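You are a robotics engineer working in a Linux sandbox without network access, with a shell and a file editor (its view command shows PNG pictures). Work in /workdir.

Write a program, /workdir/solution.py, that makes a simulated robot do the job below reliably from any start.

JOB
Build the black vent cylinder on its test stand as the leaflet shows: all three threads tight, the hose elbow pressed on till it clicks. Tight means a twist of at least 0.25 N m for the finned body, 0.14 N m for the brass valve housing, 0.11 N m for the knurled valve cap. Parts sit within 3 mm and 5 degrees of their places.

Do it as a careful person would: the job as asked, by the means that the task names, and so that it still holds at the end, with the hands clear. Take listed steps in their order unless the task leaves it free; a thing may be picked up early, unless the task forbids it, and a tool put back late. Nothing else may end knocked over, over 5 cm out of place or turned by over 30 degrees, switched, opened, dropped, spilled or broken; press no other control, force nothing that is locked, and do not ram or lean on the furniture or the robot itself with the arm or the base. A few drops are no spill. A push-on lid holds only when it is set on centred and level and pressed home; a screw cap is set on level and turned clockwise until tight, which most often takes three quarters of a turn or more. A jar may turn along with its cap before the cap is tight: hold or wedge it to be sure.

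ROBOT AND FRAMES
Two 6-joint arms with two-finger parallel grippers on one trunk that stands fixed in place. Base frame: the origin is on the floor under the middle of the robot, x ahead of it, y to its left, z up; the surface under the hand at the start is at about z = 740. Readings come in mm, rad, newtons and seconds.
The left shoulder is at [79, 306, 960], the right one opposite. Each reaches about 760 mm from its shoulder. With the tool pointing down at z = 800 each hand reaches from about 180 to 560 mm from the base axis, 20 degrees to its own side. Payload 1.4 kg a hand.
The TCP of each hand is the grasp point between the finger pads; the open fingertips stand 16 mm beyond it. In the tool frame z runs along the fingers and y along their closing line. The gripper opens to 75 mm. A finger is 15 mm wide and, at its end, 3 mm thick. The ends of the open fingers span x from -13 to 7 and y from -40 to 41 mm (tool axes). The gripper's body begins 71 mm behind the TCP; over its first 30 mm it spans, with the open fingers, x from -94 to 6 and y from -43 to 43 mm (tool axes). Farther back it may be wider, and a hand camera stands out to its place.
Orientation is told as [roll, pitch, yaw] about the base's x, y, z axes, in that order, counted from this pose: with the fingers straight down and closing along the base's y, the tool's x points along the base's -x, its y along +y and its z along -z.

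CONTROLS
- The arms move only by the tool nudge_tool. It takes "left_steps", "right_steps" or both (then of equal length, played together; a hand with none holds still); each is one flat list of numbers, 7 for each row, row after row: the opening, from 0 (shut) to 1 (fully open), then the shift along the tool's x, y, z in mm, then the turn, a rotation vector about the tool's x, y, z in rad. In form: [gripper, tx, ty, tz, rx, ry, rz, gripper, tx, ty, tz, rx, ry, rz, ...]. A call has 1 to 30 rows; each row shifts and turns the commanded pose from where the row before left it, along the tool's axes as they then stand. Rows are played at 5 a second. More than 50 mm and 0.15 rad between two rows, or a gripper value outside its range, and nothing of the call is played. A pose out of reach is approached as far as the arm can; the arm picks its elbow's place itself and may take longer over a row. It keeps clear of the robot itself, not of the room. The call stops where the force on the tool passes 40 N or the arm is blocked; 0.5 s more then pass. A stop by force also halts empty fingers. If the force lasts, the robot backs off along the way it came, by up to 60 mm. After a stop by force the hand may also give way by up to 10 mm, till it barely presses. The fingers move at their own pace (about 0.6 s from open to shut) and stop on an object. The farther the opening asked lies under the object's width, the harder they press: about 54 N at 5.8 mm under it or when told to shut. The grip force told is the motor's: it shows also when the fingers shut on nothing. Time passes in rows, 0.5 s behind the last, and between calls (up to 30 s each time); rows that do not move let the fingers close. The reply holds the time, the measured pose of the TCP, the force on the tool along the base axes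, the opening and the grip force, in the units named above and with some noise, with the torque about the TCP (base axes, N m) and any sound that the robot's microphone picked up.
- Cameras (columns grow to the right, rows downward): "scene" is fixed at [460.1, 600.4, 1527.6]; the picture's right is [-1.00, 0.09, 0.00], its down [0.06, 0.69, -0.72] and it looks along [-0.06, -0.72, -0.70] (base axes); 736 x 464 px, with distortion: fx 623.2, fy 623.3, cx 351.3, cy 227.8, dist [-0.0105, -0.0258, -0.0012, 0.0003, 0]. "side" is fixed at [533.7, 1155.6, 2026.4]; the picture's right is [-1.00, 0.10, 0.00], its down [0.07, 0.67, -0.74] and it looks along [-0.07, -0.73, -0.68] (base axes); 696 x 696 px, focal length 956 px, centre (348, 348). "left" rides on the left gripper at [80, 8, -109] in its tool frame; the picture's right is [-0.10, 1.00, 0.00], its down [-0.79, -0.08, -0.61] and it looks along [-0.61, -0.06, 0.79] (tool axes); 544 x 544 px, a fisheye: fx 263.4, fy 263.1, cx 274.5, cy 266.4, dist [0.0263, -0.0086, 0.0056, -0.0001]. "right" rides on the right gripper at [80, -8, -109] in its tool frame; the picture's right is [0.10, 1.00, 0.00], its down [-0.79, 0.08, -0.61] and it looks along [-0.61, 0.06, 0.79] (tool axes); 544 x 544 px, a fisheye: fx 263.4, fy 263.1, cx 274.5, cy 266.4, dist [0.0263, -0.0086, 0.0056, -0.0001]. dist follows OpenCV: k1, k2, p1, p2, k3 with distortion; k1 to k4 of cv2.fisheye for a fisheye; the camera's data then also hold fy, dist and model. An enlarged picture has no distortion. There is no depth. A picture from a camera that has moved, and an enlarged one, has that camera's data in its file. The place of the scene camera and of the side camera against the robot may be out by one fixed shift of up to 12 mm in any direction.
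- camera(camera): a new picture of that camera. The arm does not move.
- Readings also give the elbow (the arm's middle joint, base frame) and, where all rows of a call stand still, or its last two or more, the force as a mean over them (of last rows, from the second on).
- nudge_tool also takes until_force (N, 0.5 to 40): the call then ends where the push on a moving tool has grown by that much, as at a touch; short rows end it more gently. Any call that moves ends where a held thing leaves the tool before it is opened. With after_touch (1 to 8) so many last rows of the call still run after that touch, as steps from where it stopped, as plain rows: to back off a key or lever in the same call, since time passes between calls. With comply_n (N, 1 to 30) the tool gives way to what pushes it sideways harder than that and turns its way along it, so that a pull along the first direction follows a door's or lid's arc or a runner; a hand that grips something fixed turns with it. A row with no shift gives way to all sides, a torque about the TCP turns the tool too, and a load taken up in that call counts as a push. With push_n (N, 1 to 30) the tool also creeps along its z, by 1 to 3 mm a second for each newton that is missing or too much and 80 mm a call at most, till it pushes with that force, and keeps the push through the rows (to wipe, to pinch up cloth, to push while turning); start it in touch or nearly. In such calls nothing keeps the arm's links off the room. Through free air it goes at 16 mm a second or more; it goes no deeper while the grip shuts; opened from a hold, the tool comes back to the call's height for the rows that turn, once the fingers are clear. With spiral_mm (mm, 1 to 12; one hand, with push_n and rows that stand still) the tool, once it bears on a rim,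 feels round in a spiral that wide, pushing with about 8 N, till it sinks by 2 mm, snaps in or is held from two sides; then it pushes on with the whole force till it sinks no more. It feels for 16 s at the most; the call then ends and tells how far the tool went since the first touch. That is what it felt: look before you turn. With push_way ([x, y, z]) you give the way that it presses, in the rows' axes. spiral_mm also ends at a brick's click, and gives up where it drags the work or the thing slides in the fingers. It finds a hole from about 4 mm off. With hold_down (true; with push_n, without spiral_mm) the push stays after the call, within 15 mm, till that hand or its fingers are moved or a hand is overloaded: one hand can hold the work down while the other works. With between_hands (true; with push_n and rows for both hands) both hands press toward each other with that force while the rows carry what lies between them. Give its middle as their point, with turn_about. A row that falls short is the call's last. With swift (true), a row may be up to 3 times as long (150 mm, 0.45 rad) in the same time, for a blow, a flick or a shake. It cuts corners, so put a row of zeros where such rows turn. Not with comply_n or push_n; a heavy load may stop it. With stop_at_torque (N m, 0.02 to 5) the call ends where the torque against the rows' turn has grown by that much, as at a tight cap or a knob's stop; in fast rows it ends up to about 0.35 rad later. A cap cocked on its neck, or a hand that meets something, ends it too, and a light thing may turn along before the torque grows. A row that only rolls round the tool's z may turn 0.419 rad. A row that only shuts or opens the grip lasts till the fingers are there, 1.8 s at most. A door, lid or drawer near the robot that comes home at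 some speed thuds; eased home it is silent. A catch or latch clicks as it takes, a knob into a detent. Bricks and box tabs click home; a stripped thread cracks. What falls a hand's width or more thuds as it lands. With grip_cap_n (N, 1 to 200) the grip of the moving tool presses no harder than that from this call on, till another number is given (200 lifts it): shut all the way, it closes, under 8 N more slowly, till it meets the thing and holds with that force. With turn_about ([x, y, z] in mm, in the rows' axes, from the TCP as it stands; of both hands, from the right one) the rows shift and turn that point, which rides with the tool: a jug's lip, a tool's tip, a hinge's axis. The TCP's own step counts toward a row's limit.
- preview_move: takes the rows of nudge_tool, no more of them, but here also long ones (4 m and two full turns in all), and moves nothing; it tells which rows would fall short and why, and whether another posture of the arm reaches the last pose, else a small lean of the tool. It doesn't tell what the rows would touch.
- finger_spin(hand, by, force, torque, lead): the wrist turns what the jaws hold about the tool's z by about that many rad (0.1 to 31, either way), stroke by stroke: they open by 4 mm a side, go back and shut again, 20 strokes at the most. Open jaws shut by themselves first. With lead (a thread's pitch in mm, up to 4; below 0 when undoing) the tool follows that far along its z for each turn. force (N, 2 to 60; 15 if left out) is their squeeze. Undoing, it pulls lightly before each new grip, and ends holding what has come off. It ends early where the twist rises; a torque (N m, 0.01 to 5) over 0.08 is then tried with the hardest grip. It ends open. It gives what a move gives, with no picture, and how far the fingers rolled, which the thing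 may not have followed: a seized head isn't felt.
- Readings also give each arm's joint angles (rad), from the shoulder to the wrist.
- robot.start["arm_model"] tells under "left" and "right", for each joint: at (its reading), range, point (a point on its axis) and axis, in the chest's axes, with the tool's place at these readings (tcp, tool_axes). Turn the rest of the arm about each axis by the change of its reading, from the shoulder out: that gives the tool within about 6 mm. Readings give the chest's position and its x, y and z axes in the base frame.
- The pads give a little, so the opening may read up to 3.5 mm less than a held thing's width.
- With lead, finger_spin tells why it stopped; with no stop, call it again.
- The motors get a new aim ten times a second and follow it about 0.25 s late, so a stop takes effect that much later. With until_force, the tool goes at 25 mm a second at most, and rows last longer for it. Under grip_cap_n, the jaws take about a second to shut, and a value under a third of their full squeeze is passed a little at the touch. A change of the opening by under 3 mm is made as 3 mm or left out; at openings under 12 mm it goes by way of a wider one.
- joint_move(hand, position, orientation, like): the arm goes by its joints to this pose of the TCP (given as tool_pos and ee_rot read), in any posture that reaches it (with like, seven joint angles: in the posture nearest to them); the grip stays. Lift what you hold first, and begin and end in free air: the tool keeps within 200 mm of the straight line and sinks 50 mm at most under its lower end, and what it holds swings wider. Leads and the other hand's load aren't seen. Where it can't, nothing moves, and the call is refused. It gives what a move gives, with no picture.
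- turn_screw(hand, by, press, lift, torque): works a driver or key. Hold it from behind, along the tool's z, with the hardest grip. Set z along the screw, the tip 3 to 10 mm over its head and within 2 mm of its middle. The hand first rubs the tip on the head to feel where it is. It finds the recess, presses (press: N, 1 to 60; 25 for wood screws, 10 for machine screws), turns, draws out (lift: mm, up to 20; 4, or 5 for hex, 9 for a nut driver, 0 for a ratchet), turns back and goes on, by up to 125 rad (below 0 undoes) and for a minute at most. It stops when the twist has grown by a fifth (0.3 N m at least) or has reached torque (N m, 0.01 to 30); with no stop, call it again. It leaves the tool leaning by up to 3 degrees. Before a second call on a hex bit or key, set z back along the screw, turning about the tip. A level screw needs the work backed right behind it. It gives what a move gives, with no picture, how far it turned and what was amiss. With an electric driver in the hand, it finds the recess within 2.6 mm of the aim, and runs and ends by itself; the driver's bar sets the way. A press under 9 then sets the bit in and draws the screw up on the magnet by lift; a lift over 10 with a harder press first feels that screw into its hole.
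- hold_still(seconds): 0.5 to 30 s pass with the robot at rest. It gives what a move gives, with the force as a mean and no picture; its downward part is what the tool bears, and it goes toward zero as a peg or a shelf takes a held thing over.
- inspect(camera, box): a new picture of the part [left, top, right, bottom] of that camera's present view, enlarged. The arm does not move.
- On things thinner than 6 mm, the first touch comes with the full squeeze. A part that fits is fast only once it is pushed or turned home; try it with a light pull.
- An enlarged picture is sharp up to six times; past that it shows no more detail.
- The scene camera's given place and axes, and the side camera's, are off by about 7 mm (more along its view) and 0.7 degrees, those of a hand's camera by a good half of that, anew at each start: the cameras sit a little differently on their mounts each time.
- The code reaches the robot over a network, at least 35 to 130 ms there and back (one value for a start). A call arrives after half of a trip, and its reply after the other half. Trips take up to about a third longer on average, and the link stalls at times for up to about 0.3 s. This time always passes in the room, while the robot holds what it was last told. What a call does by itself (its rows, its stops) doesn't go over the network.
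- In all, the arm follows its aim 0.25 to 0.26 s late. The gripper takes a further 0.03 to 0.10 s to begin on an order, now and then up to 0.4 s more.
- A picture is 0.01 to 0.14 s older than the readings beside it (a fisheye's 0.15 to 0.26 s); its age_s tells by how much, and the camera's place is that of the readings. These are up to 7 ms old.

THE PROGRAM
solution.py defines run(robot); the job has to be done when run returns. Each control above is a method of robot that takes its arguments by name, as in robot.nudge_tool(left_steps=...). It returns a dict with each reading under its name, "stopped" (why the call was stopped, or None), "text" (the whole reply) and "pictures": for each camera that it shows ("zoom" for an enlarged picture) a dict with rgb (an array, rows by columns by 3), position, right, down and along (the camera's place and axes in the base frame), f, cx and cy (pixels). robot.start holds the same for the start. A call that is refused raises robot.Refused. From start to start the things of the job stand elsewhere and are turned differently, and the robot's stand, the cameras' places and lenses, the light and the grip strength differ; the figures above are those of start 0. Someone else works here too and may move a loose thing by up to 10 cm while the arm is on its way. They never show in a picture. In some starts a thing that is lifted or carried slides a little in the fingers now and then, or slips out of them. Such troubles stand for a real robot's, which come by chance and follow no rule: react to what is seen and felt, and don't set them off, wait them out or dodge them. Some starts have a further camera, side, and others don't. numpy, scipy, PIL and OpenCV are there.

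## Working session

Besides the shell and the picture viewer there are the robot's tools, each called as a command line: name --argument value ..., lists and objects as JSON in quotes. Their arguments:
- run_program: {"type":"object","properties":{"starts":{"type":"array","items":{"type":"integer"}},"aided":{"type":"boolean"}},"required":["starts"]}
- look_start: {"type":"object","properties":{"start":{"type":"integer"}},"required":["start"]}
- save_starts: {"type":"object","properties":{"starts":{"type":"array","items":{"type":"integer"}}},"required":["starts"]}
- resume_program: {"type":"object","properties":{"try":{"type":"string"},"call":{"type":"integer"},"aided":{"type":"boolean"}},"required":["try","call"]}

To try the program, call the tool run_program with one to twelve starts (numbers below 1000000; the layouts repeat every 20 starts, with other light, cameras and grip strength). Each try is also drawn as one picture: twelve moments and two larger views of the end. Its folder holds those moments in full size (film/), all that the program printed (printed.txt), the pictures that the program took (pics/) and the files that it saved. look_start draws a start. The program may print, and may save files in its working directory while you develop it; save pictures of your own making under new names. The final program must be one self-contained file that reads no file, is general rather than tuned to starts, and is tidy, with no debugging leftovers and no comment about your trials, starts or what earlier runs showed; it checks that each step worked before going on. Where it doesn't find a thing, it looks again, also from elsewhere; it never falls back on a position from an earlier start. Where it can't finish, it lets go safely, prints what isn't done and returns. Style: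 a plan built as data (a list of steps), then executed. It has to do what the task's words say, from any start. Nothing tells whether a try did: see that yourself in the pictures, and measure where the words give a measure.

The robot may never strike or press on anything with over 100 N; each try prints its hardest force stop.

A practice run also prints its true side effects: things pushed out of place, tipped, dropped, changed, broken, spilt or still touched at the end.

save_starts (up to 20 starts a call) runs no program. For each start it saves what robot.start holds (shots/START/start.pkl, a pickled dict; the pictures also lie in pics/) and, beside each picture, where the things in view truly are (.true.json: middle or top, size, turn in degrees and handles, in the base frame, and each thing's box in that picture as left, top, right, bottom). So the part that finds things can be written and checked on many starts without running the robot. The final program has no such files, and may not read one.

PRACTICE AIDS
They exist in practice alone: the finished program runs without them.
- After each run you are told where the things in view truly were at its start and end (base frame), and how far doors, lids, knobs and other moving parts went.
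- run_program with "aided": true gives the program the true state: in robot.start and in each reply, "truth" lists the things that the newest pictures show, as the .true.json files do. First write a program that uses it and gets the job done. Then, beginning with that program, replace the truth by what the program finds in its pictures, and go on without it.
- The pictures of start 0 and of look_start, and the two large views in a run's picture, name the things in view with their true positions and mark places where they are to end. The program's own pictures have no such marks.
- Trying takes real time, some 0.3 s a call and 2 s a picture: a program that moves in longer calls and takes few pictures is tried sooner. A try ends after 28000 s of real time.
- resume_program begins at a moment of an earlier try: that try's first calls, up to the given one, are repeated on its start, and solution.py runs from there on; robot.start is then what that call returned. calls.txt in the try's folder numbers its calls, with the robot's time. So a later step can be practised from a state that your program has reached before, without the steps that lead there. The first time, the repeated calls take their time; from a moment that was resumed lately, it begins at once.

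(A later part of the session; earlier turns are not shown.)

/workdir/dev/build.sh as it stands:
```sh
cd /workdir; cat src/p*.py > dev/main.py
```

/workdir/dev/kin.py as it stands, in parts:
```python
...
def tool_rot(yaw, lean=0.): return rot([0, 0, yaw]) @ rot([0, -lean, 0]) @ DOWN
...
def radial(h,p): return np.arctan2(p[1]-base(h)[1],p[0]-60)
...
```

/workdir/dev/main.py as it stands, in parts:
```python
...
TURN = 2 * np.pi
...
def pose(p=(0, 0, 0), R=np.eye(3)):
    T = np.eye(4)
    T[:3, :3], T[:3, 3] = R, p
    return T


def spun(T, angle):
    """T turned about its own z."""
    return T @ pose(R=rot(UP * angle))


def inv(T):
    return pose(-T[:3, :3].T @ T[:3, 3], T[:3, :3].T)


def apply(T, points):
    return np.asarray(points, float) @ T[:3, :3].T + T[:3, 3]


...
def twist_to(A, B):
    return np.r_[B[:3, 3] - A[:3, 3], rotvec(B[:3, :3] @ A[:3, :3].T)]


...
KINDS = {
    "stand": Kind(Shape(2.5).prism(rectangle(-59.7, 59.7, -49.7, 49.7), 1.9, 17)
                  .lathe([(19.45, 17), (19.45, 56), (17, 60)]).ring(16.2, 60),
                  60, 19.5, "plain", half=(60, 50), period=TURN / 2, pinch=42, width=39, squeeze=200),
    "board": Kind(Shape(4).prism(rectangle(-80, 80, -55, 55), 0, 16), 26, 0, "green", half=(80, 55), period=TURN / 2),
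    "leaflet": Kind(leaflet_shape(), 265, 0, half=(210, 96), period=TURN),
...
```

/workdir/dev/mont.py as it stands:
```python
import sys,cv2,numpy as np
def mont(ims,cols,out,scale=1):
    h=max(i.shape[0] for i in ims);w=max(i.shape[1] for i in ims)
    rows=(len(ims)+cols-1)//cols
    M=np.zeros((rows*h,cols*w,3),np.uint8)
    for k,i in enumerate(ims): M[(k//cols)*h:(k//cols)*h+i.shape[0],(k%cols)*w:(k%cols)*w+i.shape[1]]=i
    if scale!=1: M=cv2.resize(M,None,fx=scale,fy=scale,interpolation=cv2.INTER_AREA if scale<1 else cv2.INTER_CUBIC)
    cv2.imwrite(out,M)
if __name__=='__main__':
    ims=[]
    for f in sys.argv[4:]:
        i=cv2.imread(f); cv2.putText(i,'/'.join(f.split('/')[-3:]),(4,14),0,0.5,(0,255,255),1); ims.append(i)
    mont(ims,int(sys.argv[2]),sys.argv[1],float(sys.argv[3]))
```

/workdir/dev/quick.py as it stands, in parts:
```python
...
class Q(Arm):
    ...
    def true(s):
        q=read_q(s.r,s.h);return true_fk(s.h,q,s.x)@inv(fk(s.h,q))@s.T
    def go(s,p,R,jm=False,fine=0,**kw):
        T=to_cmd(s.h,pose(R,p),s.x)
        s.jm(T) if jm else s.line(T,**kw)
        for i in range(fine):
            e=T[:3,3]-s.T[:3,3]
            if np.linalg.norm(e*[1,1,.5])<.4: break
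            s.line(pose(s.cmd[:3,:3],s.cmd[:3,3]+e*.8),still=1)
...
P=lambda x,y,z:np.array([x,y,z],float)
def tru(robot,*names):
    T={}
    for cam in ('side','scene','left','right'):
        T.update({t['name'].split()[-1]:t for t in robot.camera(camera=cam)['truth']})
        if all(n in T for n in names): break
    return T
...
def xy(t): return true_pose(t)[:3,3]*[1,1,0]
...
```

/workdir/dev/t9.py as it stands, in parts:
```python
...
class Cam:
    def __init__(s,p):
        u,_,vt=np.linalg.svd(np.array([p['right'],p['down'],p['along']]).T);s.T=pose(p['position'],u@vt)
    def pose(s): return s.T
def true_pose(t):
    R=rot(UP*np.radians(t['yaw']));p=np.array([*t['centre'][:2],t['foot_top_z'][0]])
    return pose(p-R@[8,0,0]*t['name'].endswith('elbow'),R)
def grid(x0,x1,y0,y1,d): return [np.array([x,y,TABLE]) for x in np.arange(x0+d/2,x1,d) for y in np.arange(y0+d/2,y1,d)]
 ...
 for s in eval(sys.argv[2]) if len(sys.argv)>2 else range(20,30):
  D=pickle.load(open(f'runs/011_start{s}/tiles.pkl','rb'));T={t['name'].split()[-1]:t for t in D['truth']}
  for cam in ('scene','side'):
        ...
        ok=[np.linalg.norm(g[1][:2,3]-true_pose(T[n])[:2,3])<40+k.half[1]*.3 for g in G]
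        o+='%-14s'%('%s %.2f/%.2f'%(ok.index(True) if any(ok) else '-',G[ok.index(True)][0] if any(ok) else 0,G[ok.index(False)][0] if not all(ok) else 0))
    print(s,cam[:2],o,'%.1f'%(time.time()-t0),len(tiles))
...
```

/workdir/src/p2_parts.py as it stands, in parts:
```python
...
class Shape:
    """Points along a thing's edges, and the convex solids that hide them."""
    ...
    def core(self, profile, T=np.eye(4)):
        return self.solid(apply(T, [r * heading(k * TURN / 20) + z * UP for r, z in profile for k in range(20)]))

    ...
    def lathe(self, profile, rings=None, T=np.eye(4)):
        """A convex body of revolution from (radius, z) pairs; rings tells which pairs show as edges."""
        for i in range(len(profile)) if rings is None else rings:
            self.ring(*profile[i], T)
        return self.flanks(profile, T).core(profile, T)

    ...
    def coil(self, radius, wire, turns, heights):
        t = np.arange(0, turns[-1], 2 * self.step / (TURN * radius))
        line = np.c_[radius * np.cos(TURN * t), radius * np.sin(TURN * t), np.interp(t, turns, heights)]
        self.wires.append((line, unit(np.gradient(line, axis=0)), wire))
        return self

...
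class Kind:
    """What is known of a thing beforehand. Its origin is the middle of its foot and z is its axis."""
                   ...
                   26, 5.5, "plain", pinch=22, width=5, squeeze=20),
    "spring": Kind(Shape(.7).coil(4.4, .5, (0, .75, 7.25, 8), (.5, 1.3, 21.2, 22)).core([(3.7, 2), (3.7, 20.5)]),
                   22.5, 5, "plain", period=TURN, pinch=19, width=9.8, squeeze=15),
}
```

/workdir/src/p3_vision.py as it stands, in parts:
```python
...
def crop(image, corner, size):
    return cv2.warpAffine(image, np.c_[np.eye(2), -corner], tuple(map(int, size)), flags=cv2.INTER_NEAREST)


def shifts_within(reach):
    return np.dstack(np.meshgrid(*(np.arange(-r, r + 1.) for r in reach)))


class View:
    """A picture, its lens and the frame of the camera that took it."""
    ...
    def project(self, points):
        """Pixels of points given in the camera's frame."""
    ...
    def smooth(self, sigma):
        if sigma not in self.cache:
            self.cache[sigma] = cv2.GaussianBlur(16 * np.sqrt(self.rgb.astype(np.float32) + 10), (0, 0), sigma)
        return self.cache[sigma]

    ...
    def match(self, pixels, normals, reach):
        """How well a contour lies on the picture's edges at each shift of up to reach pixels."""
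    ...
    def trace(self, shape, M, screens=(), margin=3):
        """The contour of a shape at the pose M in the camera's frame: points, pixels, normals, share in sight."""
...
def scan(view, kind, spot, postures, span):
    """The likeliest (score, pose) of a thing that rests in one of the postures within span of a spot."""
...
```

View /workdir/tmp/a.png

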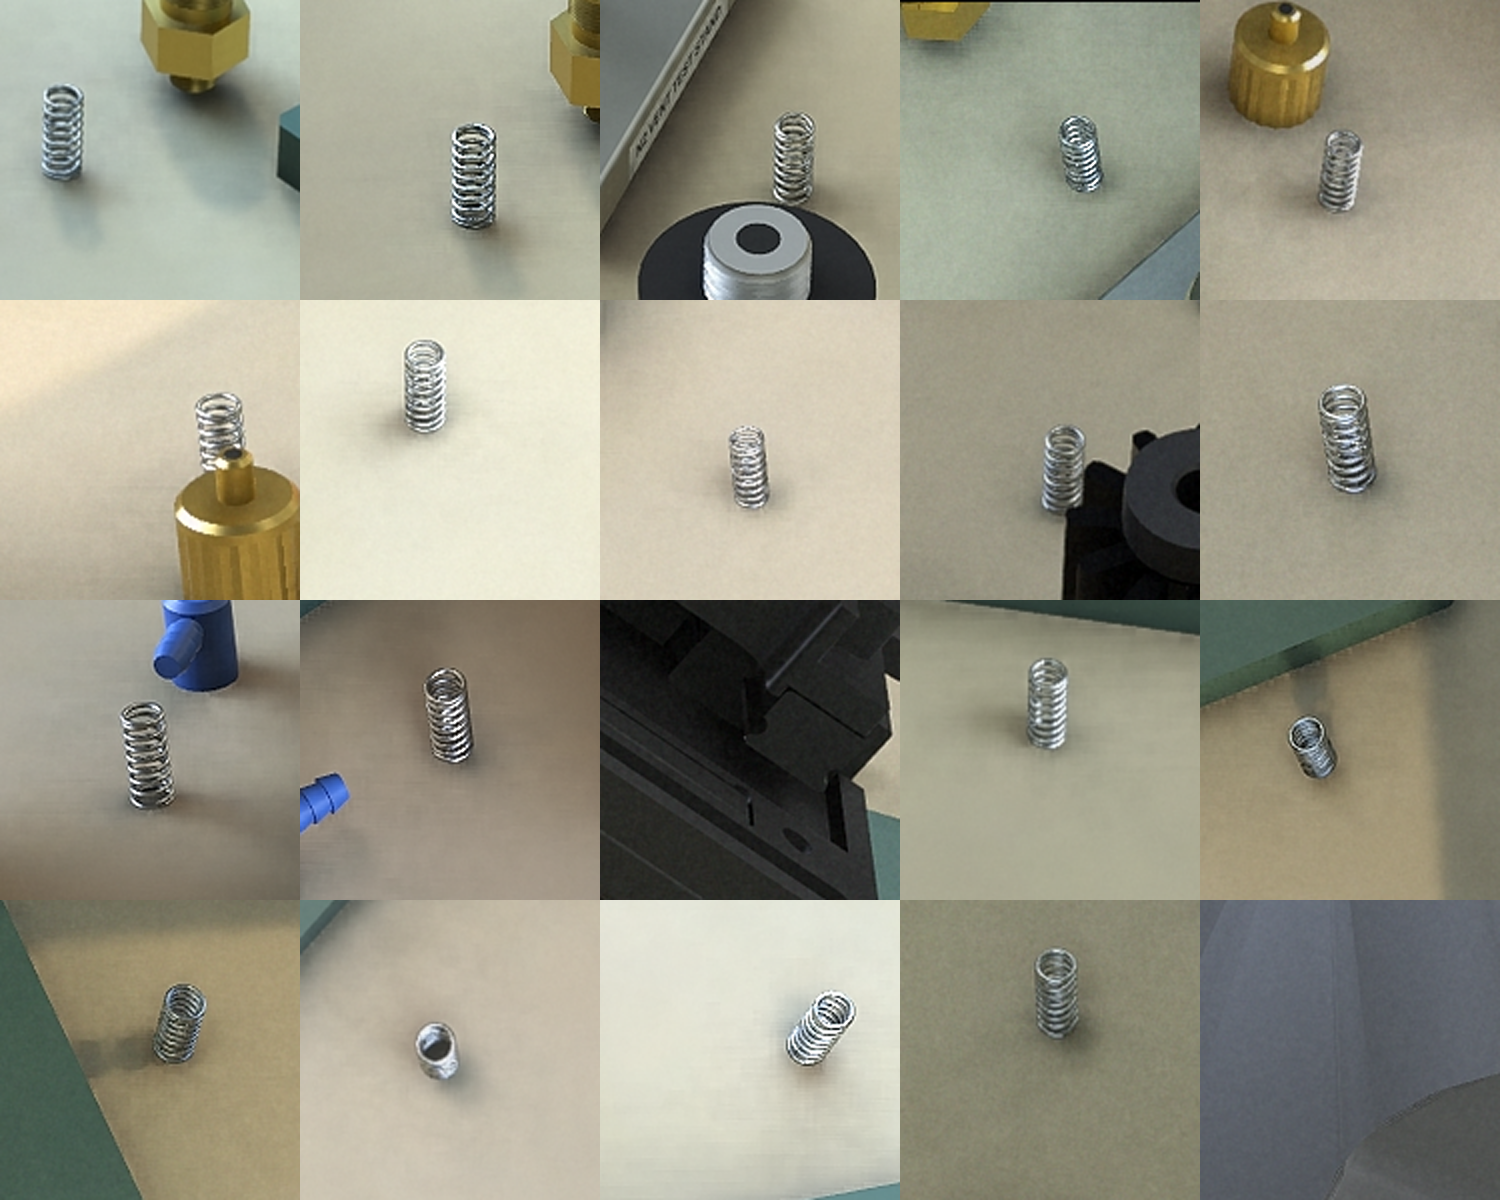

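```bash
cd /workdir; ls runs/019_start7/pics | grep zoom.png | tr '\n' ' '; python3 dev/mont.py tmp/a.png 6 .45 runs/019_start7/pics/*zoom.png; python3 - <<'E'
import pickle
D=pickle.load(open('/workdir/runs/004_start7/cal.pkl','rb'))
print(type(D),len(D)); d=D[0] if isinstance(D,list) else D
print(type(d), [ (k,type(v)) for k,v in d.items()] if isinstance(d,dict) else [type(x) for x in d])
E
cat dev/t3.py | head -40
```

```text
398_zoom.png 403_zoom.png 406_zoom.png 434_zoom.png 442_zoom.png 443_zoom.png <class 'tuple'> 3
<class 'tuple'> [<class 'dict'>, <class 'list'>, <class 'list'>]
import sys,pickle;sys.path.insert(0,'dev')
from shapes import *
from scipy.optimize import least_squares
np.set_printoptions(precision=2,suppress=True,linewidth=190)
D=pickle.load(open('tmp/hand.pkl','rb'))
def grav(h,q):
    T,P,A=fk(h,q,True)
    C=[(P[1]+P[2])/2,(P[2]*.4+P[3]*.6),P[4]+ A[4]*-30,apply(T,[-44,0,-130]),apply(T,[-44,0,-85])];m=[1.4,1,.45,.4,.6]
    return np.array([sum(A[j]@np.cross(C[i]-P[j],[0,0,-m[i]*9.81e-3]) for i in range(max(j-1,0),5)) for j in range(6)])
for s in (0,7,9):
  for h in SIDE:
    L=[d for d in D if d[:2]==(s,h)]
    qs=[ik(h,read_pose(d[3],h)) for d in L];L=[d for d,q in zip(L,qs) if q is not None];qs=[q for q in qs if q is not None]
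    Xs=[inv(fk(h,q))@d[4] for q,d in zip(qs,L)];G=np.array([grav(h,q) for q in qs])
    Ws=[np.linalg.cholesky(np.linalg.inv(np.linalg.inv(d[6])+np.diag([.5,.5,.5,.002,.002,.002])**2)).T for d in L]
    def err(x,fe):
        o=[]
        for i,(q,X,d) in enumerate(zip(qs,Xs,L)):
            T=fk(h,q+x[:6]+fe(x[12:],i))@X@pose(rot(x[9:12]),x[6:9]*1000)
            o.append(np.r_[d[5][:3,3]-T[:3,3],rotvec(d[5][:3,:3]@T[:3,:3].T)])
        return np.array(o)
    for name,n,fe,sg in (('off',0,lambda y,i:0,[]),('grav',6,lambda y,i:y*G[i],[.02]*6),('grav+bl',12,lambda y,i:y[:6]*G[i]+y[6:]*np.tanh(G[i]/.05),[.01]*12)):
        sg=np.r_[[.04]*6,[.004]*3,[.006]*3,sg]
        r=least_squares(lambda x:np.r_[np.ravel([W@e for W,e in zip(Ws,err(x,fe))]),x/sg],np.zeros(12+n),loss='soft_l1',f_scale=2)
        e=err(r.x,fe);print(s,h,name,'cost %.0f'%r.cost,'rms',e[:,:3].std(0),np.degrees(e[:,3:].std(0)),'off',np.degrees(r.x[:6]),'X',r.x[6:9]*1000,np.degrees(r.x[9:12]),np.degrees(r.x[12:]))
    if s==9 and h=='right':
      for i,q in enumerate(qs):
        T,P,A=fk(h,q,True);J=np.vstack([np.cross(A,L[i][5][:3,3]-P).T,A.T]);dq=np.linalg.solve(J,e[i])+fe(r.x[12:],i)
        print(np.degrees(dq),G[i][1:],np.degrees(ik(h,L[i][2])-q))
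```

View /workdir/tmp/a.png

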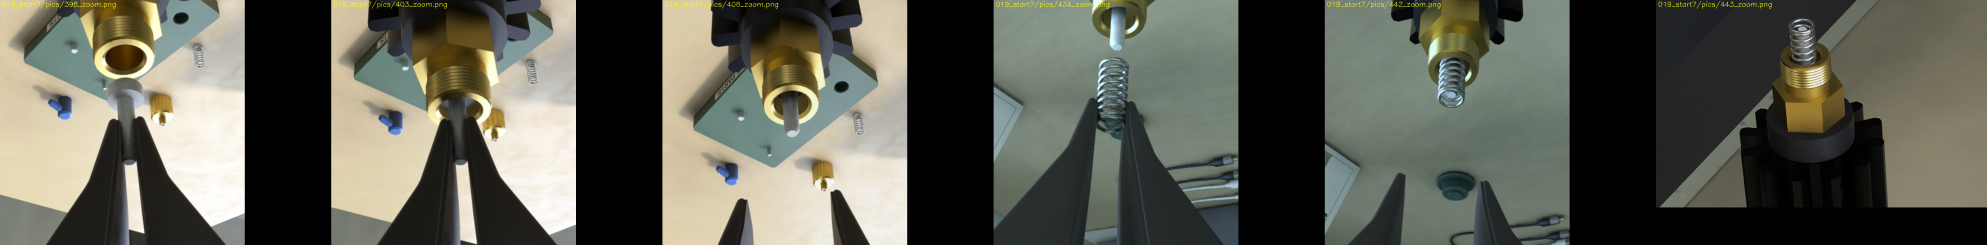

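```bash
cd /workdir; cat > solution.py <<'E'
import sys;sys.path.insert(0,'/workdir/dev')
from quick import *
def run(robot):
    A=Q(robot,'right',7);out=[]
    T=tru(robot,'spring');p=xy(T['spring'])+UP*751
    for dy,lean,back,z in ((0,.9,10,830),(.6,.9,10,830),(-.6,.9,10,830),(0,.5,0,800),(.5,.5,0,800)):
        y=radial('right',p)+dy
        A.go(p*[1,1,0]+UP*z-back*P(np.cos(y),np.sin(y),0),tool_rot(y,lean),jm=not out);A.r=robot.hold_still(seconds=.6)
        c=robot.camera(camera='right')['pictures']['right'];v=View(c);x=A.x
        C=A.true@inv(A.T)@v.told@pose(rot(x[9:12]),x[6:9]*1000);u=v.project(apply(inv(C),p))
        z=robot.inspect(camera='right',box=[*map(float,u-40),*map(float,u+40)])
        out.append((C,z['pictures']['zoom'],z['truth']))
    pickle.dump(out,open('spring.pkl','wb'))
E
```

```text
(no output)
```

run_program --starts '[7]' --aided true

```text
start 7: the program ran to its end; ended at 17 s after 21 calls; force stops 0; side effects: none; picture: runs/024_start7/film.png
truly, at the start (base frame, mm): vent test stand middle [344.0, 128.0, 770.0], turned -169.0 degrees; vent sleeve middle [301.0, 334.0, 776.0], turned -4.0 degrees; sealing washer middle [511.0, 436.0, 764.0], turned 178.0 degrees; valve poppet middle [562.0, 93.0, 753.0], turned 1.0 degrees; valve spring middle [528.0, -76.0, 751.0], turned -49.0 degrees; finned body middle [439.0, 256.0, 801.0], turned -79.0 degrees; brass valve housing middle [454.0, 149.0, 759.0], turned 175.0 degrees; knurled valve cap middle [560.0, -163.0, 757.0], turned -164.0 degrees; hose elbow middle [462.0, -227.0, 751.0], turned 165.0 degrees; washer rest middle [511.0, 436.0, 753.0], turned -92.0 degrees; valve parts board middle [445.0, -105.0, 753.0], turned -90.0 degrees; vent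 leaflet middle [729.0, 143.0, 873.0], turned -84.0 degrees
truly, at the end (base frame, mm): vent test stand middle [344.0, 128.0, 770.0], turned -169.0 degrees; vent sleeve middle [301.0, 334.0, 776.0], turned -4.0 degrees; sealing washer middle [511.0, 436.0, 764.0], turned 178.0 degrees; valve poppet middle [562.0, 93.0, 753.0], turned 1.0 degrees; valve spring middle [528.0, -76.0, 751.0], turned -49.0 degrees; finned body middle [439.0, 256.0, 801.0], turned -79.0 degrees; brass valve housing middle [454.0, 149.0, 759.0], turned 175.0 degrees; knurled valve cap middle [560.0, -163.0, 757.0], turned -164.0 degrees; hose elbow middle [462.0, -227.0, 751.0], turned 165.0 degrees; valve parts board middle [445.0, -105.0, 753.0], turned -90.0 degrees; vent leaflet middle [729.0, 143.0, 873.0], turned -84.0 degrees; washer rest middle [511.0, 436.0, 753.0], turned -92.0 degrees
```

```bash
cd /workdir; python3 dev/mont.py tmp/a.png 3 1 runs/024_start7/pics/*zoom.png
```

```text
(no output)
```

View /workdir/tmp/a.png

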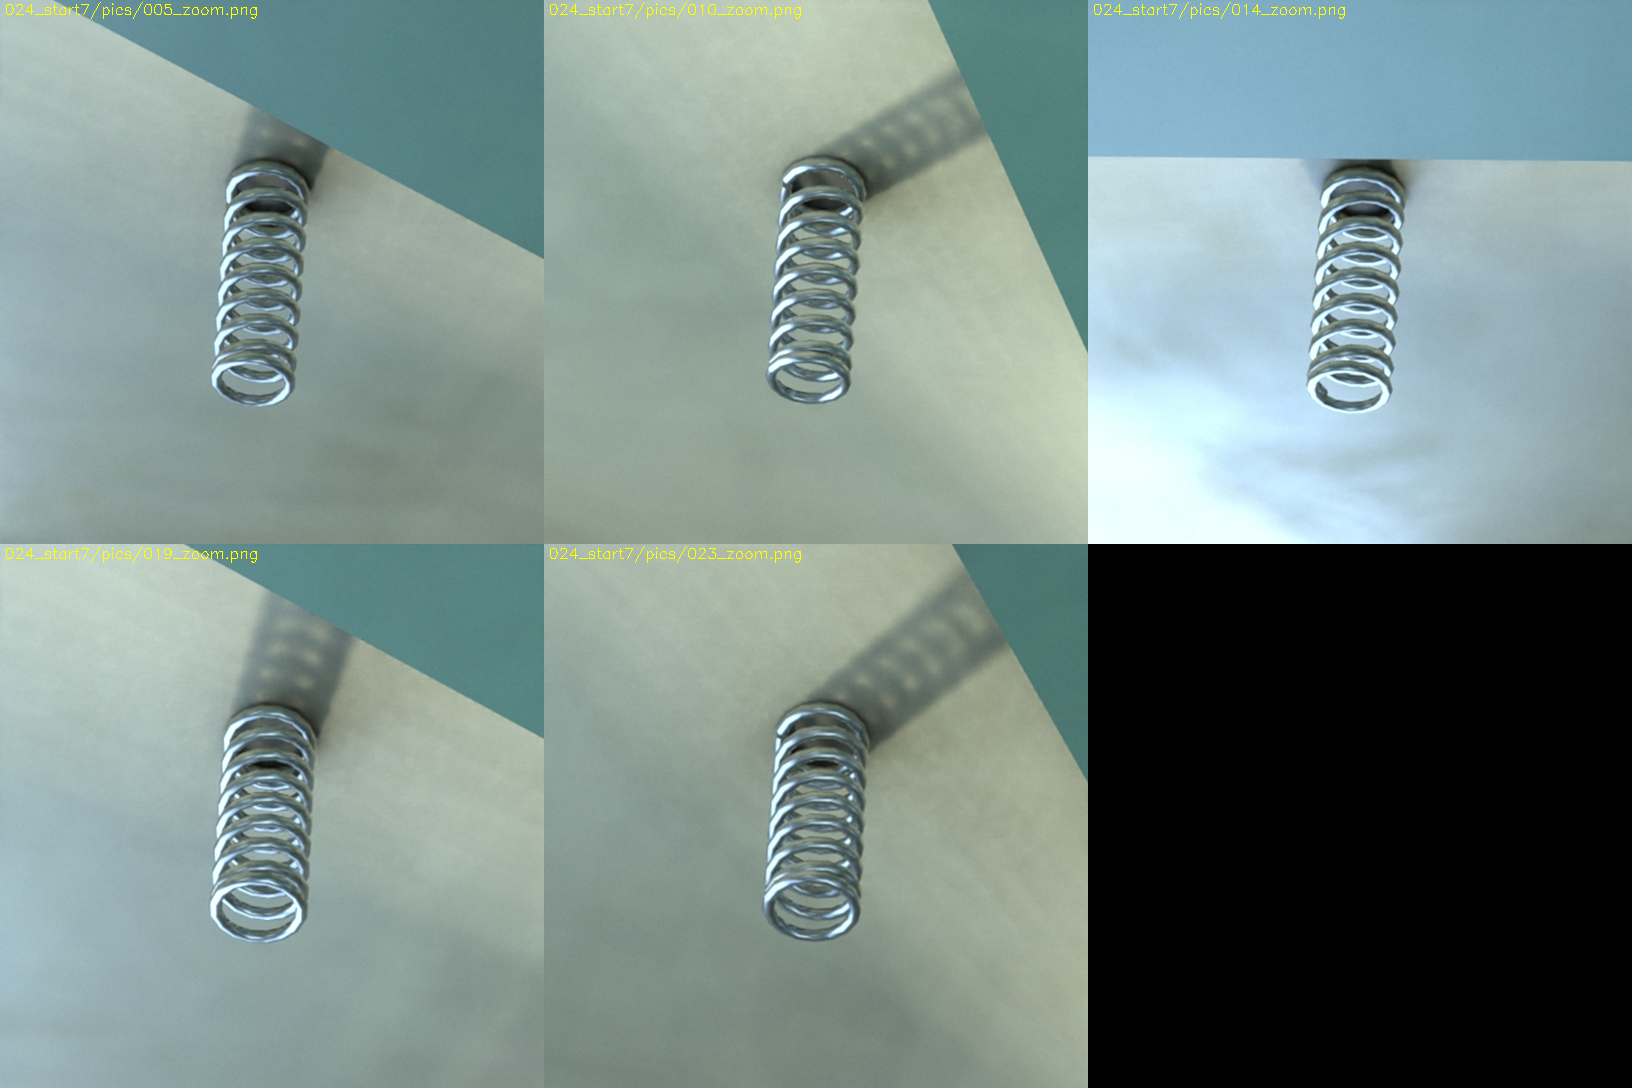

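```bash
cd /workdir; export OMP_NUM_THREADS=1 OPENBLAS_NUM_THREADS=1; cat > dev/t11.py <<'E'
from t9 import *
from mont import mont
from scipy.optimize import minimize
np.set_printoptions(precision=2,suppress=True)
D=pickle.load(open('runs/024_start7/spring.pkl','rb'))
print([ (d[1]['f'],d[1]['cx'],d[1]['cy']) for d in D], [np.degrees(twist_to(d[0],Cam(d[1]).T)[3:]) for d in D])
import glob,json
base=[json.load(open(f)) for f in sorted(glob.glob('runs/024_start7/pics/*_right.json'))]
V=[]
for C,p,_ in D:
    b=min(base,key=lambda b:np.linalg.norm(np.subtract(b['position'],p['position'])))
    c=Cam(p);c.T=C@inv(Cam(b).T)@c.T;V.append(View(p,c))
def shape(x): return Shape(.35).coil(x[0],x[1],(0,x[2],x[3],x[4]),x[5:9]).core([(3.7,2),(3.7,21)])
def score(x,draw=False):
    sh=shape(x);tot=0;ims=[]
    for v in V:
        M=inv(v.camera.T)@spun(pose((528,-76,740)),np.radians(-49)+x[9]);M[:3,3]*=1+x[10]/100
        _,px,n,_=v.trace(sh,M);S=v.match(px,n,np.array([16,16]));tot+=S.max()
        if draw:
            px=px+shifts_within([16,16]).reshape(-1,2)[S.argmax()];im=cv2.resize(v.rgb[...,::-1],None,fx=3,fy=3,interpolation=cv2.INTER_CUBIC)
            for p in px: cv2.circle(im,tuple(((p+.5)*3).astype(int)),1,(255,0,255),-1)
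            ims.append(im[430:1270,620:1000])
    if draw: mont(ims,5,'tmp/a.png')
    return -tot/5
c=sorted((score(x:=np.array([4.4,.5,1,8,9,.5,h,22.5-h,22,a,0])),list(x)) for h in (1,1.5) for a in np.arange(8)*TURN/8);print([(round(a,2),b[6],round(b[9],2)) for a,b in c[:5]])
x=np.array(c[0][1]);r=minimize(score,x,method='Nelder-Mead',options=dict(initial_simplex=np.vstack([x,x+np.diag([.1,.1,.2,.2,.2,.3,.3,.3,.3,.3,1])]),maxfev=900));print(r.fun,r.x);score(r.x,True)
E
timeout 500 python3 -u dev/t11.py
```

```text
[(1257.0, 235.4, 1095.1), (1303.6, 242.5, 1070.8), (1297.6, 230.8, 1072.7), (1573.1, 269.2, 837.1), (1570.9, 261.9, 836.7)] [array([ 1.39,  0.51, -2.54]), array([-0.01,  1.46, -2.39]), array([ 1.73, -0.98, -2.35]), array([ 0.19, -0.08, -2.79]), array([-0.46,  0.41, -2.71])]
[(np.float32(-0.45), np.float64(1.0), np.float64(2.36)), (np.float32(-0.45), np.float64(1.0), np.float64(1.57)), (np.float32(-0.45), np.float64(1.0), np.float64(3.14)), (np.float32(-0.44), np.float64(1.0), np.float64(3.93)), (np.float32(-0.42), np.float64(1.0), np.float64(0.79))]
-0.5087310671806335 [ 4.42  0.48  1.01  7.92  8.99  0.99  1.23 21.58 21.45  2.24  0.06]
```

View /workdir/tmp/a.png

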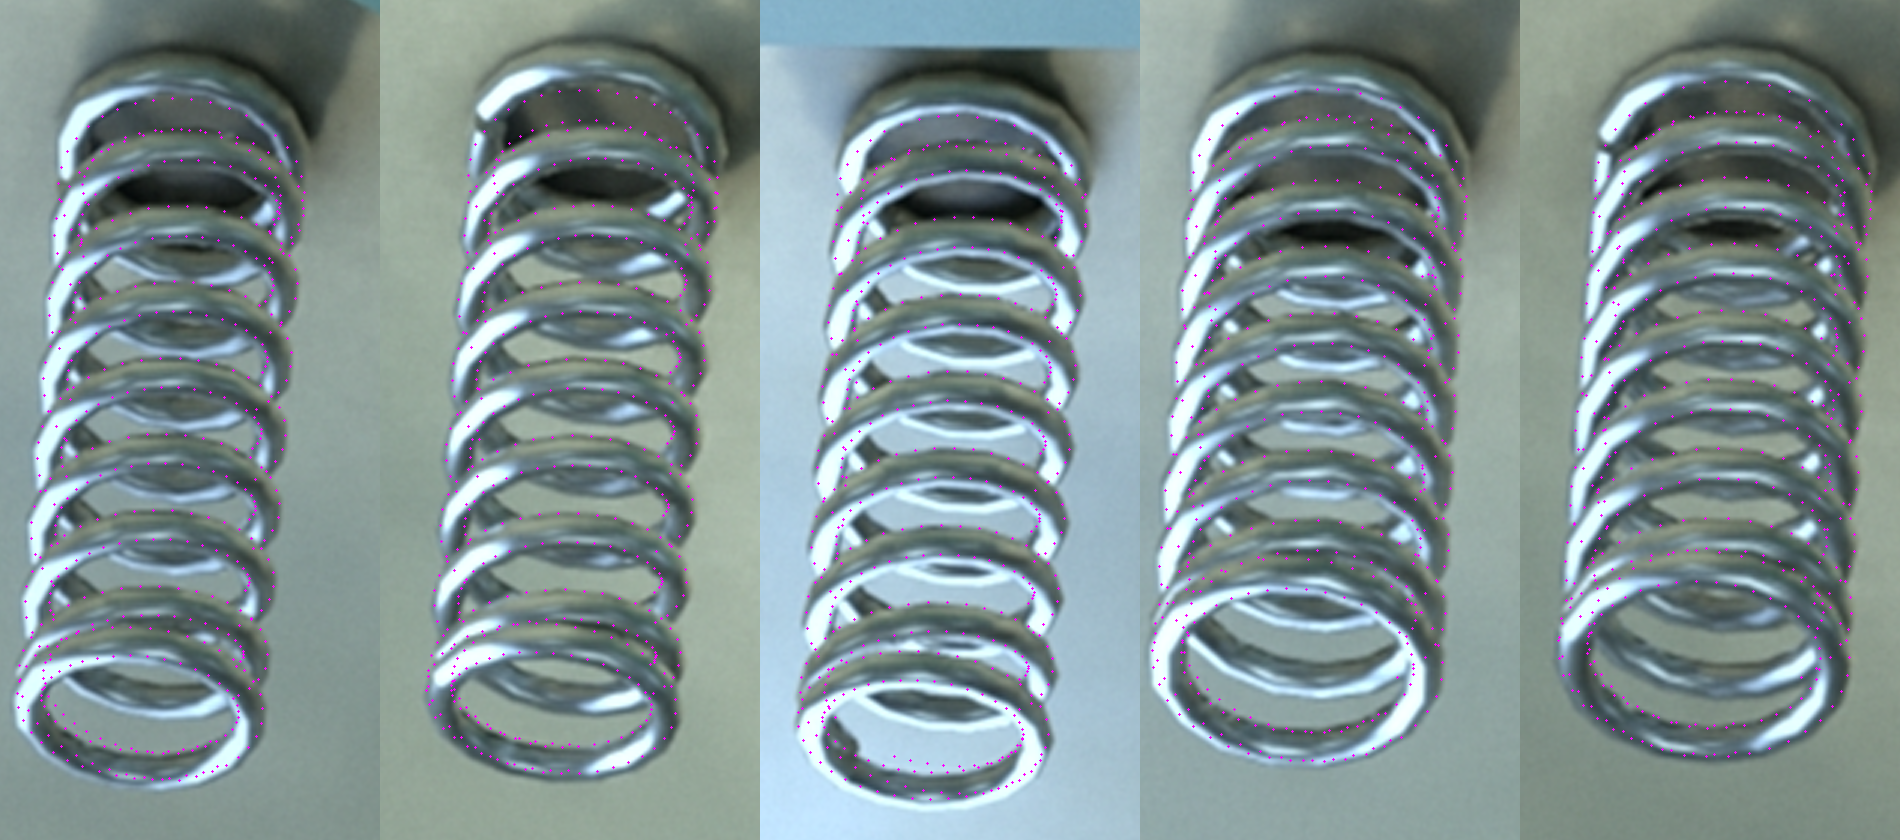

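```bash
cd /workdir; export OMP_NUM_THREADS=1 OPENBLAS_NUM_THREADS=1; sed -i 's/\[4.4,.5,1,8,9,.5,h,22.5-h,22,a,0\]/[4.42,.48,1,1+h,2+h,.5,.5,.5+2.95*h,.5+2.95*h,a,0]/; s/for h in (1,1.5)/for h in (7.25,7.5,7.75)/; s/b\[6\]/b[3]/' dev/t11.py; timeout 500 python3 -u dev/t11.py | tail -2
```

```text
[(np.float32(-0.46), np.float64(8.25), np.float64(0.79)), (np.float32(-0.44), np.float64(8.25), np.float64(0.0)), (np.float32(-0.44), np.float64(8.25), np.float64(1.57)), (np.float32(-0.44), np.float64(8.25), np.float64(2.36)), (np.float32(-0.44), np.float64(8.5), np.float64(1.57))]
-0.47476425766944885 [ 4.44  0.47  0.98  8.24  9.3   0.56  0.58 21.88 21.63  0.93  0.21]
```

View /workdir/tmp/a.png

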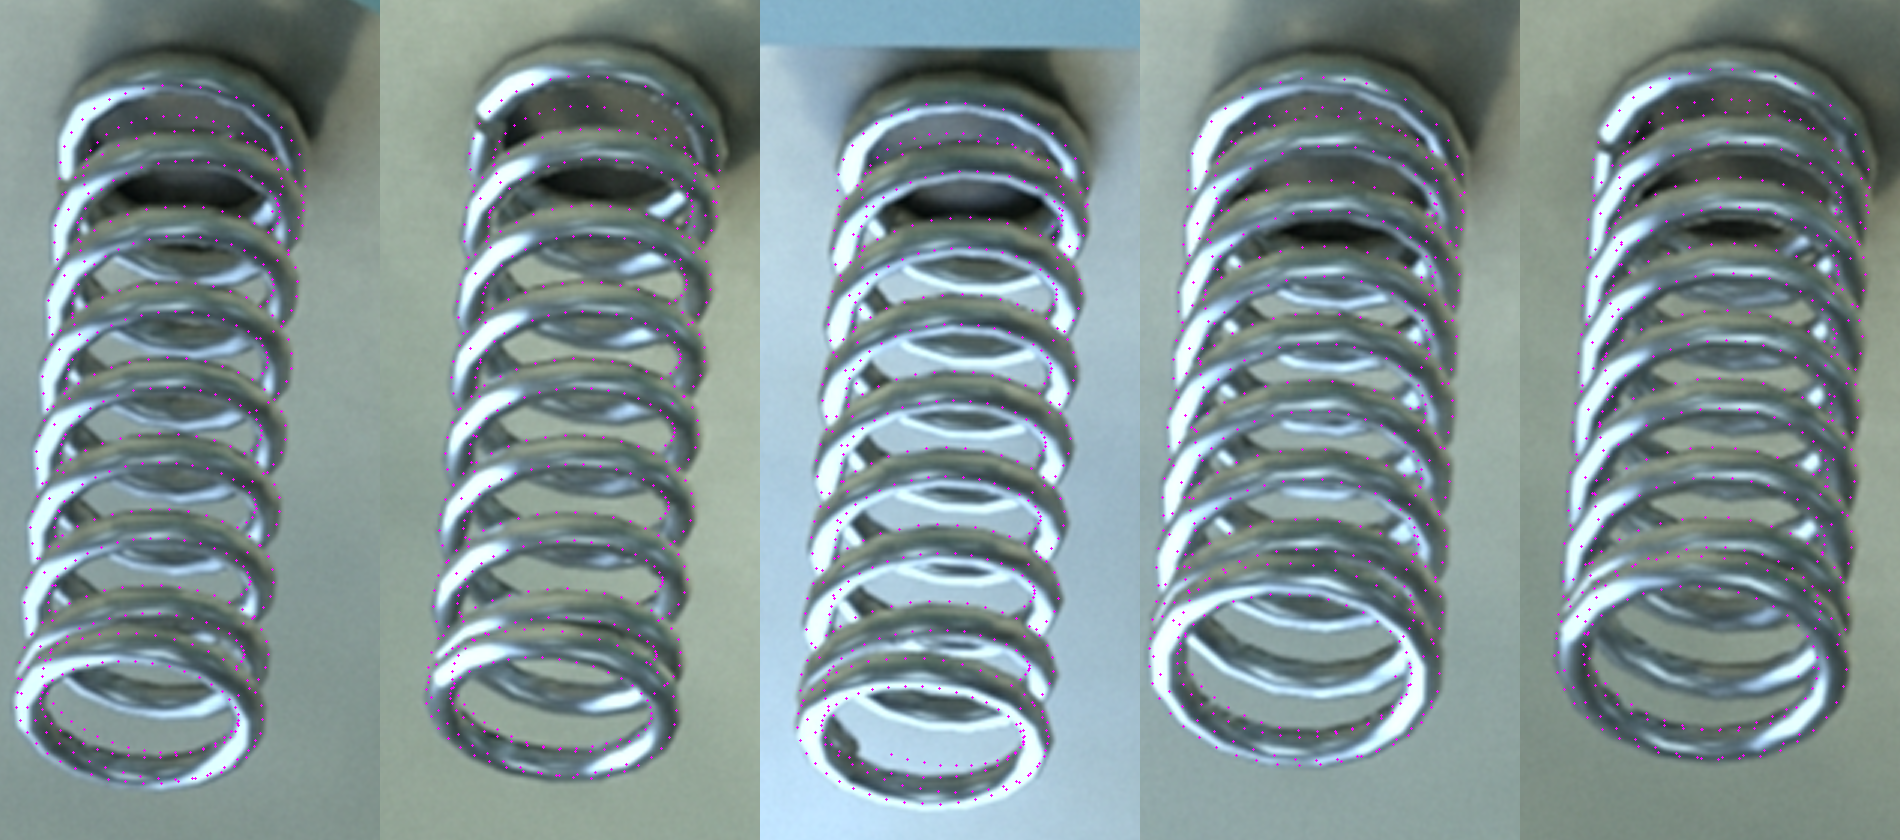

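```bash
cd /workdir; export OMP_NUM_THREADS=1 OPENBLAS_NUM_THREADS=1; sed -i 's/16,16/40,40/g' dev/t11.py; timeout 500 python3 -u dev/t11.py | tail -2; python3 -c "
import cv2;a=cv2.imread('tmp/a.png');cv2.imwrite('tmp/a.png',a[:,:1140])"
```

```text
[(np.float32(-0.48), np.float64(8.5), np.float64(4.71)), (np.float32(-0.47), np.float64(8.25), np.float64(0.0)), (np.float32(-0.46), np.float64(8.5), np.float64(5.5)), (np.float32(-0.46), np.float64(8.75), np.float64(3.14)), (np.float32(-0.46), np.float64(8.25), np.float64(0.79))]
-0.5121715664863586 [ 4.45  0.48  1.01  8.51  9.56  0.56  0.55 22.57 22.57  4.76 -0.11]
```

View /workdir/tmp/a.png

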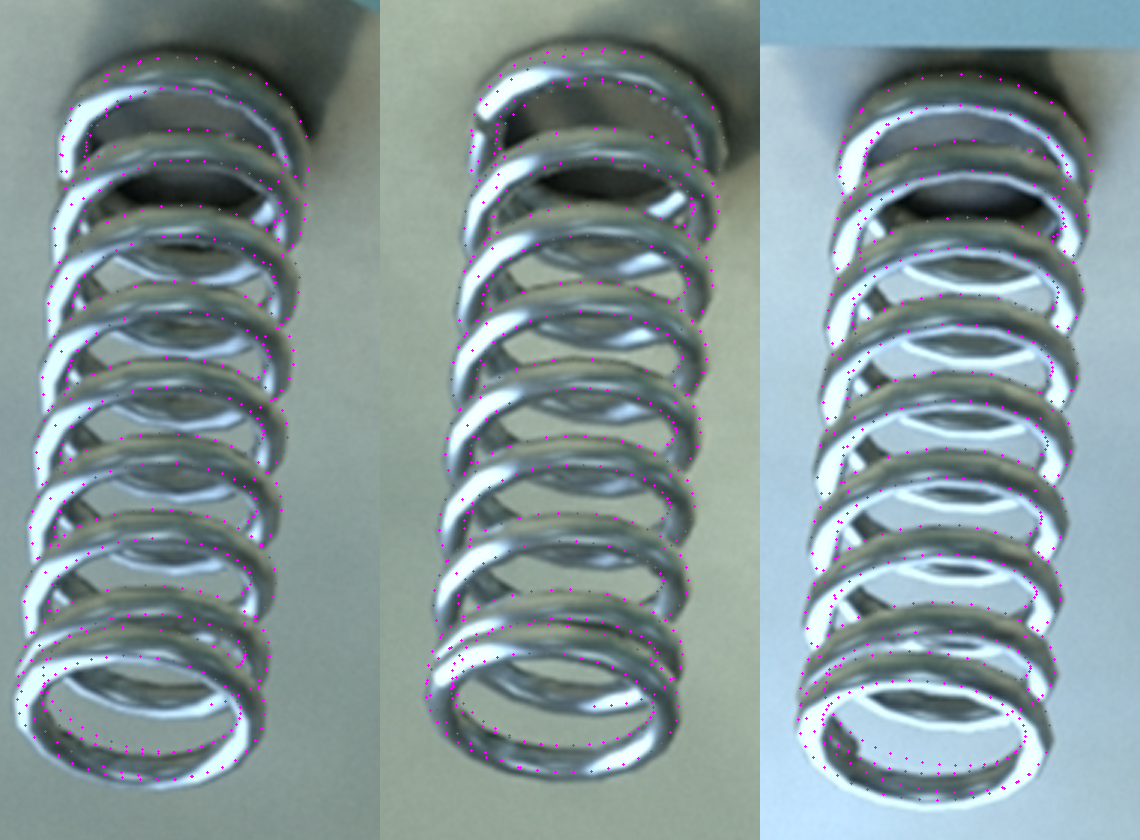

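```bash
cd /workdir; export OMP_NUM_THREADS=1 OPENBLAS_NUM_THREADS=1; python3 - <<'E'
s=open('src/p2_parts.py').read()
s=s.replace("Shape(.7).coil(4.4, .5, (0, .75, 7.25, 8), (.5, 1.3, 21.2, 22)).core([(3.7, 2), (3.7, 20.5)]),\n                   22.5,","Shape(.5).coil(4.45, .5, (0, .75, 8.25, 9), (.5, .5, 22.6, 22.6)).core([(3.7, 2), (3.7, 21)]),\n                   23,")
open('src/p2_parts.py','w').write(s)
E
sh dev/build.sh;  timeout 500 python3 -u dev/t9.py spring | paste - - - -
```

```text
     spring        	20 sc 0 0.34/0.26    1.4 16	20 si 0 0.37/0.27    1.7 15	21 sc 0 0.30/0.28    1.7 18
21 si 1 0.36/0.37    2.1 15	22 sc 0 0.28/0.26    1.7 19	22 si 8 0.16/0.25    1.4 12	23 sc 0 0.38/0.26    2.0 20
23 si 0 0.35/0.22    2.1 14	24 sc 0 0.28/0.28    2.0 21	24 si 1 0.32/0.37    1.6 12	25 sc 0 0.30/0.24    1.3 16
25 si 0 0.35/0.20    1.5 14	26 sc - 0.00/0.24    1.7 16	26 si 2 0.24/0.26    1.6 13	27 sc 2 0.33/0.49    2.1 22
27 si 0 0.37/0.32    2.1 14	28 sc 0 0.41/0.37    2.2 23	28 si 5 0.33/0.48    2.2 18	29 sc 5 0.27/0.34    2.2 30
29 si - 0.00/0.28    2.0 13	{'spring': 36.2}		
```

```bash
cd /workdir; export OMP_NUM_THREADS=1 OPENBLAS_NUM_THREADS=1; cat > dev/t12.py <<'E'
from t9 import *
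from mont import mont
cv2.setNumThreads(1)
ims=[];k=KINDS['spring'];k2=Kind(Shape(.7).lathe([(5,0),(5,23)]),23,0)
def tex(v,d):
    if 'tex' not in v.cache:
        w=v.cache['tex']=copy.copy(v);w.cache={};n=int(d*1.6)*2+1;K=cv2.getStructuringElement(cv2.MORPH_ELLIPSE,(n,n));g=v.smooth(.5).mean(2)
        w.rgb=np.dstack(3*[cv2.morphologyEx(g,cv2.MORPH_CLOSE,K)-cv2.morphologyEx(g,cv2.MORPH_OPEN,K)])
    return v.cache['tex']
for s in range(20,30):
  D=pickle.load(open(f'runs/011_start{s}/tiles.pkl','rb'));T={t['name'].split()[-1]:t for t in D['truth']}
  for cam in ('scene','side'):
    c=Cam(D[cam]);tiles=[View(p,c) for p in D['tiles'][cam]];o=''
    for mode in (0,1,2):
      F=[]
      for p in grid(180,780,-660,660,120):
        q=apply(inv(c.T),p);v=min(tiles,key=lambda v:np.max(np.abs(v.project(q)-v.size/2)-v.size/2));ps=[spun(pose(),a) for a in (0,2.1,4.2)]
        f=scan(v,k,p,ps,60) if mode==0 else scan(tex(v,v.focal[0]/q[2]),k2,p,[pose()],60)
        if mode==2 and f[0]>.2: f=(np.sqrt(f[0]*scan(v,k,f[1][:3,3],ps,1.5)[0]),f[1])
        F.append((*f,v))
      F.sort(key=lambda f:-f[0]);ok=[np.linalg.norm(g[1][:2,3]-true_pose(T['spring'])[:2,3])<40 for g in F]
      o+='%s %.2f/%.2f   '%(ok.index(True) if any(ok) else '-',F[ok.index(True)][0] if any(ok) else 0,F[ok.index(False)][0])
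      _,M,v=F[ok.index(False)];ims.append(crop(v.rgb[...,::-1].copy(),v.project(apply(inv(c.T)@M,(0,0,11)))-60,(120,120)))
    print(s,cam[:2],o)
mont(ims,12,'tmp/a.png')
E
timeout 500 python3 -u dev/t12.py
```

```text
20 sc 0 0.34/0.26   0 0.83/0.70   0 0.53/0.34   
20 si 0 0.37/0.27   0 0.91/0.62   0 0.55/0.28   
21 sc 0 0.30/0.28   0 0.82/0.68   0 0.46/0.33   
21 si 1 0.35/0.37   0 0.92/0.68   0 0.57/0.39   
22 sc 0 0.29/0.26   0 0.92/0.63   0 0.49/0.28   
22 si 7 0.17/0.25   0 0.69/0.64   0 0.33/0.33   
23 sc 0 0.38/0.26   0 0.89/0.63   0 0.58/0.27   
23 si 0 0.36/0.22   0 0.89/0.60   0 0.56/0.32   
24 sc 0 0.28/0.28   0 0.78/0.73   0 0.45/0.39   
24 si 2 0.32/0.37   0 0.91/0.65   0 0.56/0.37   
25 sc 0 0.29/0.24   0 0.80/0.63   0 0.45/0.33   
25 si 0 0.34/0.21   0 0.74/0.69   0 0.50/0.27   
26 sc - 0.00/0.24   27 0.18/0.63   16 0.18/0.37   
26 si 1 0.25/0.26   0 0.89/0.62   0 0.44/0.27   
27 sc 3 0.33/0.49   0 0.93/0.65   0 0.54/0.41   
27 si 0 0.36/0.32   0 0.84/0.79   0 0.54/0.38   
28 sc 0 0.41/0.38   1 0.77/0.79   0 0.57/0.40   
28 si 6 0.33/0.48   0 0.88/0.82   3 0.54/0.62   
29 sc 5 0.27/0.34   0 0.79/0.65   0 0.49/0.42   
29 si - 0.00/0.27   - 0.00/0.70   - 0.00/0.38   
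```

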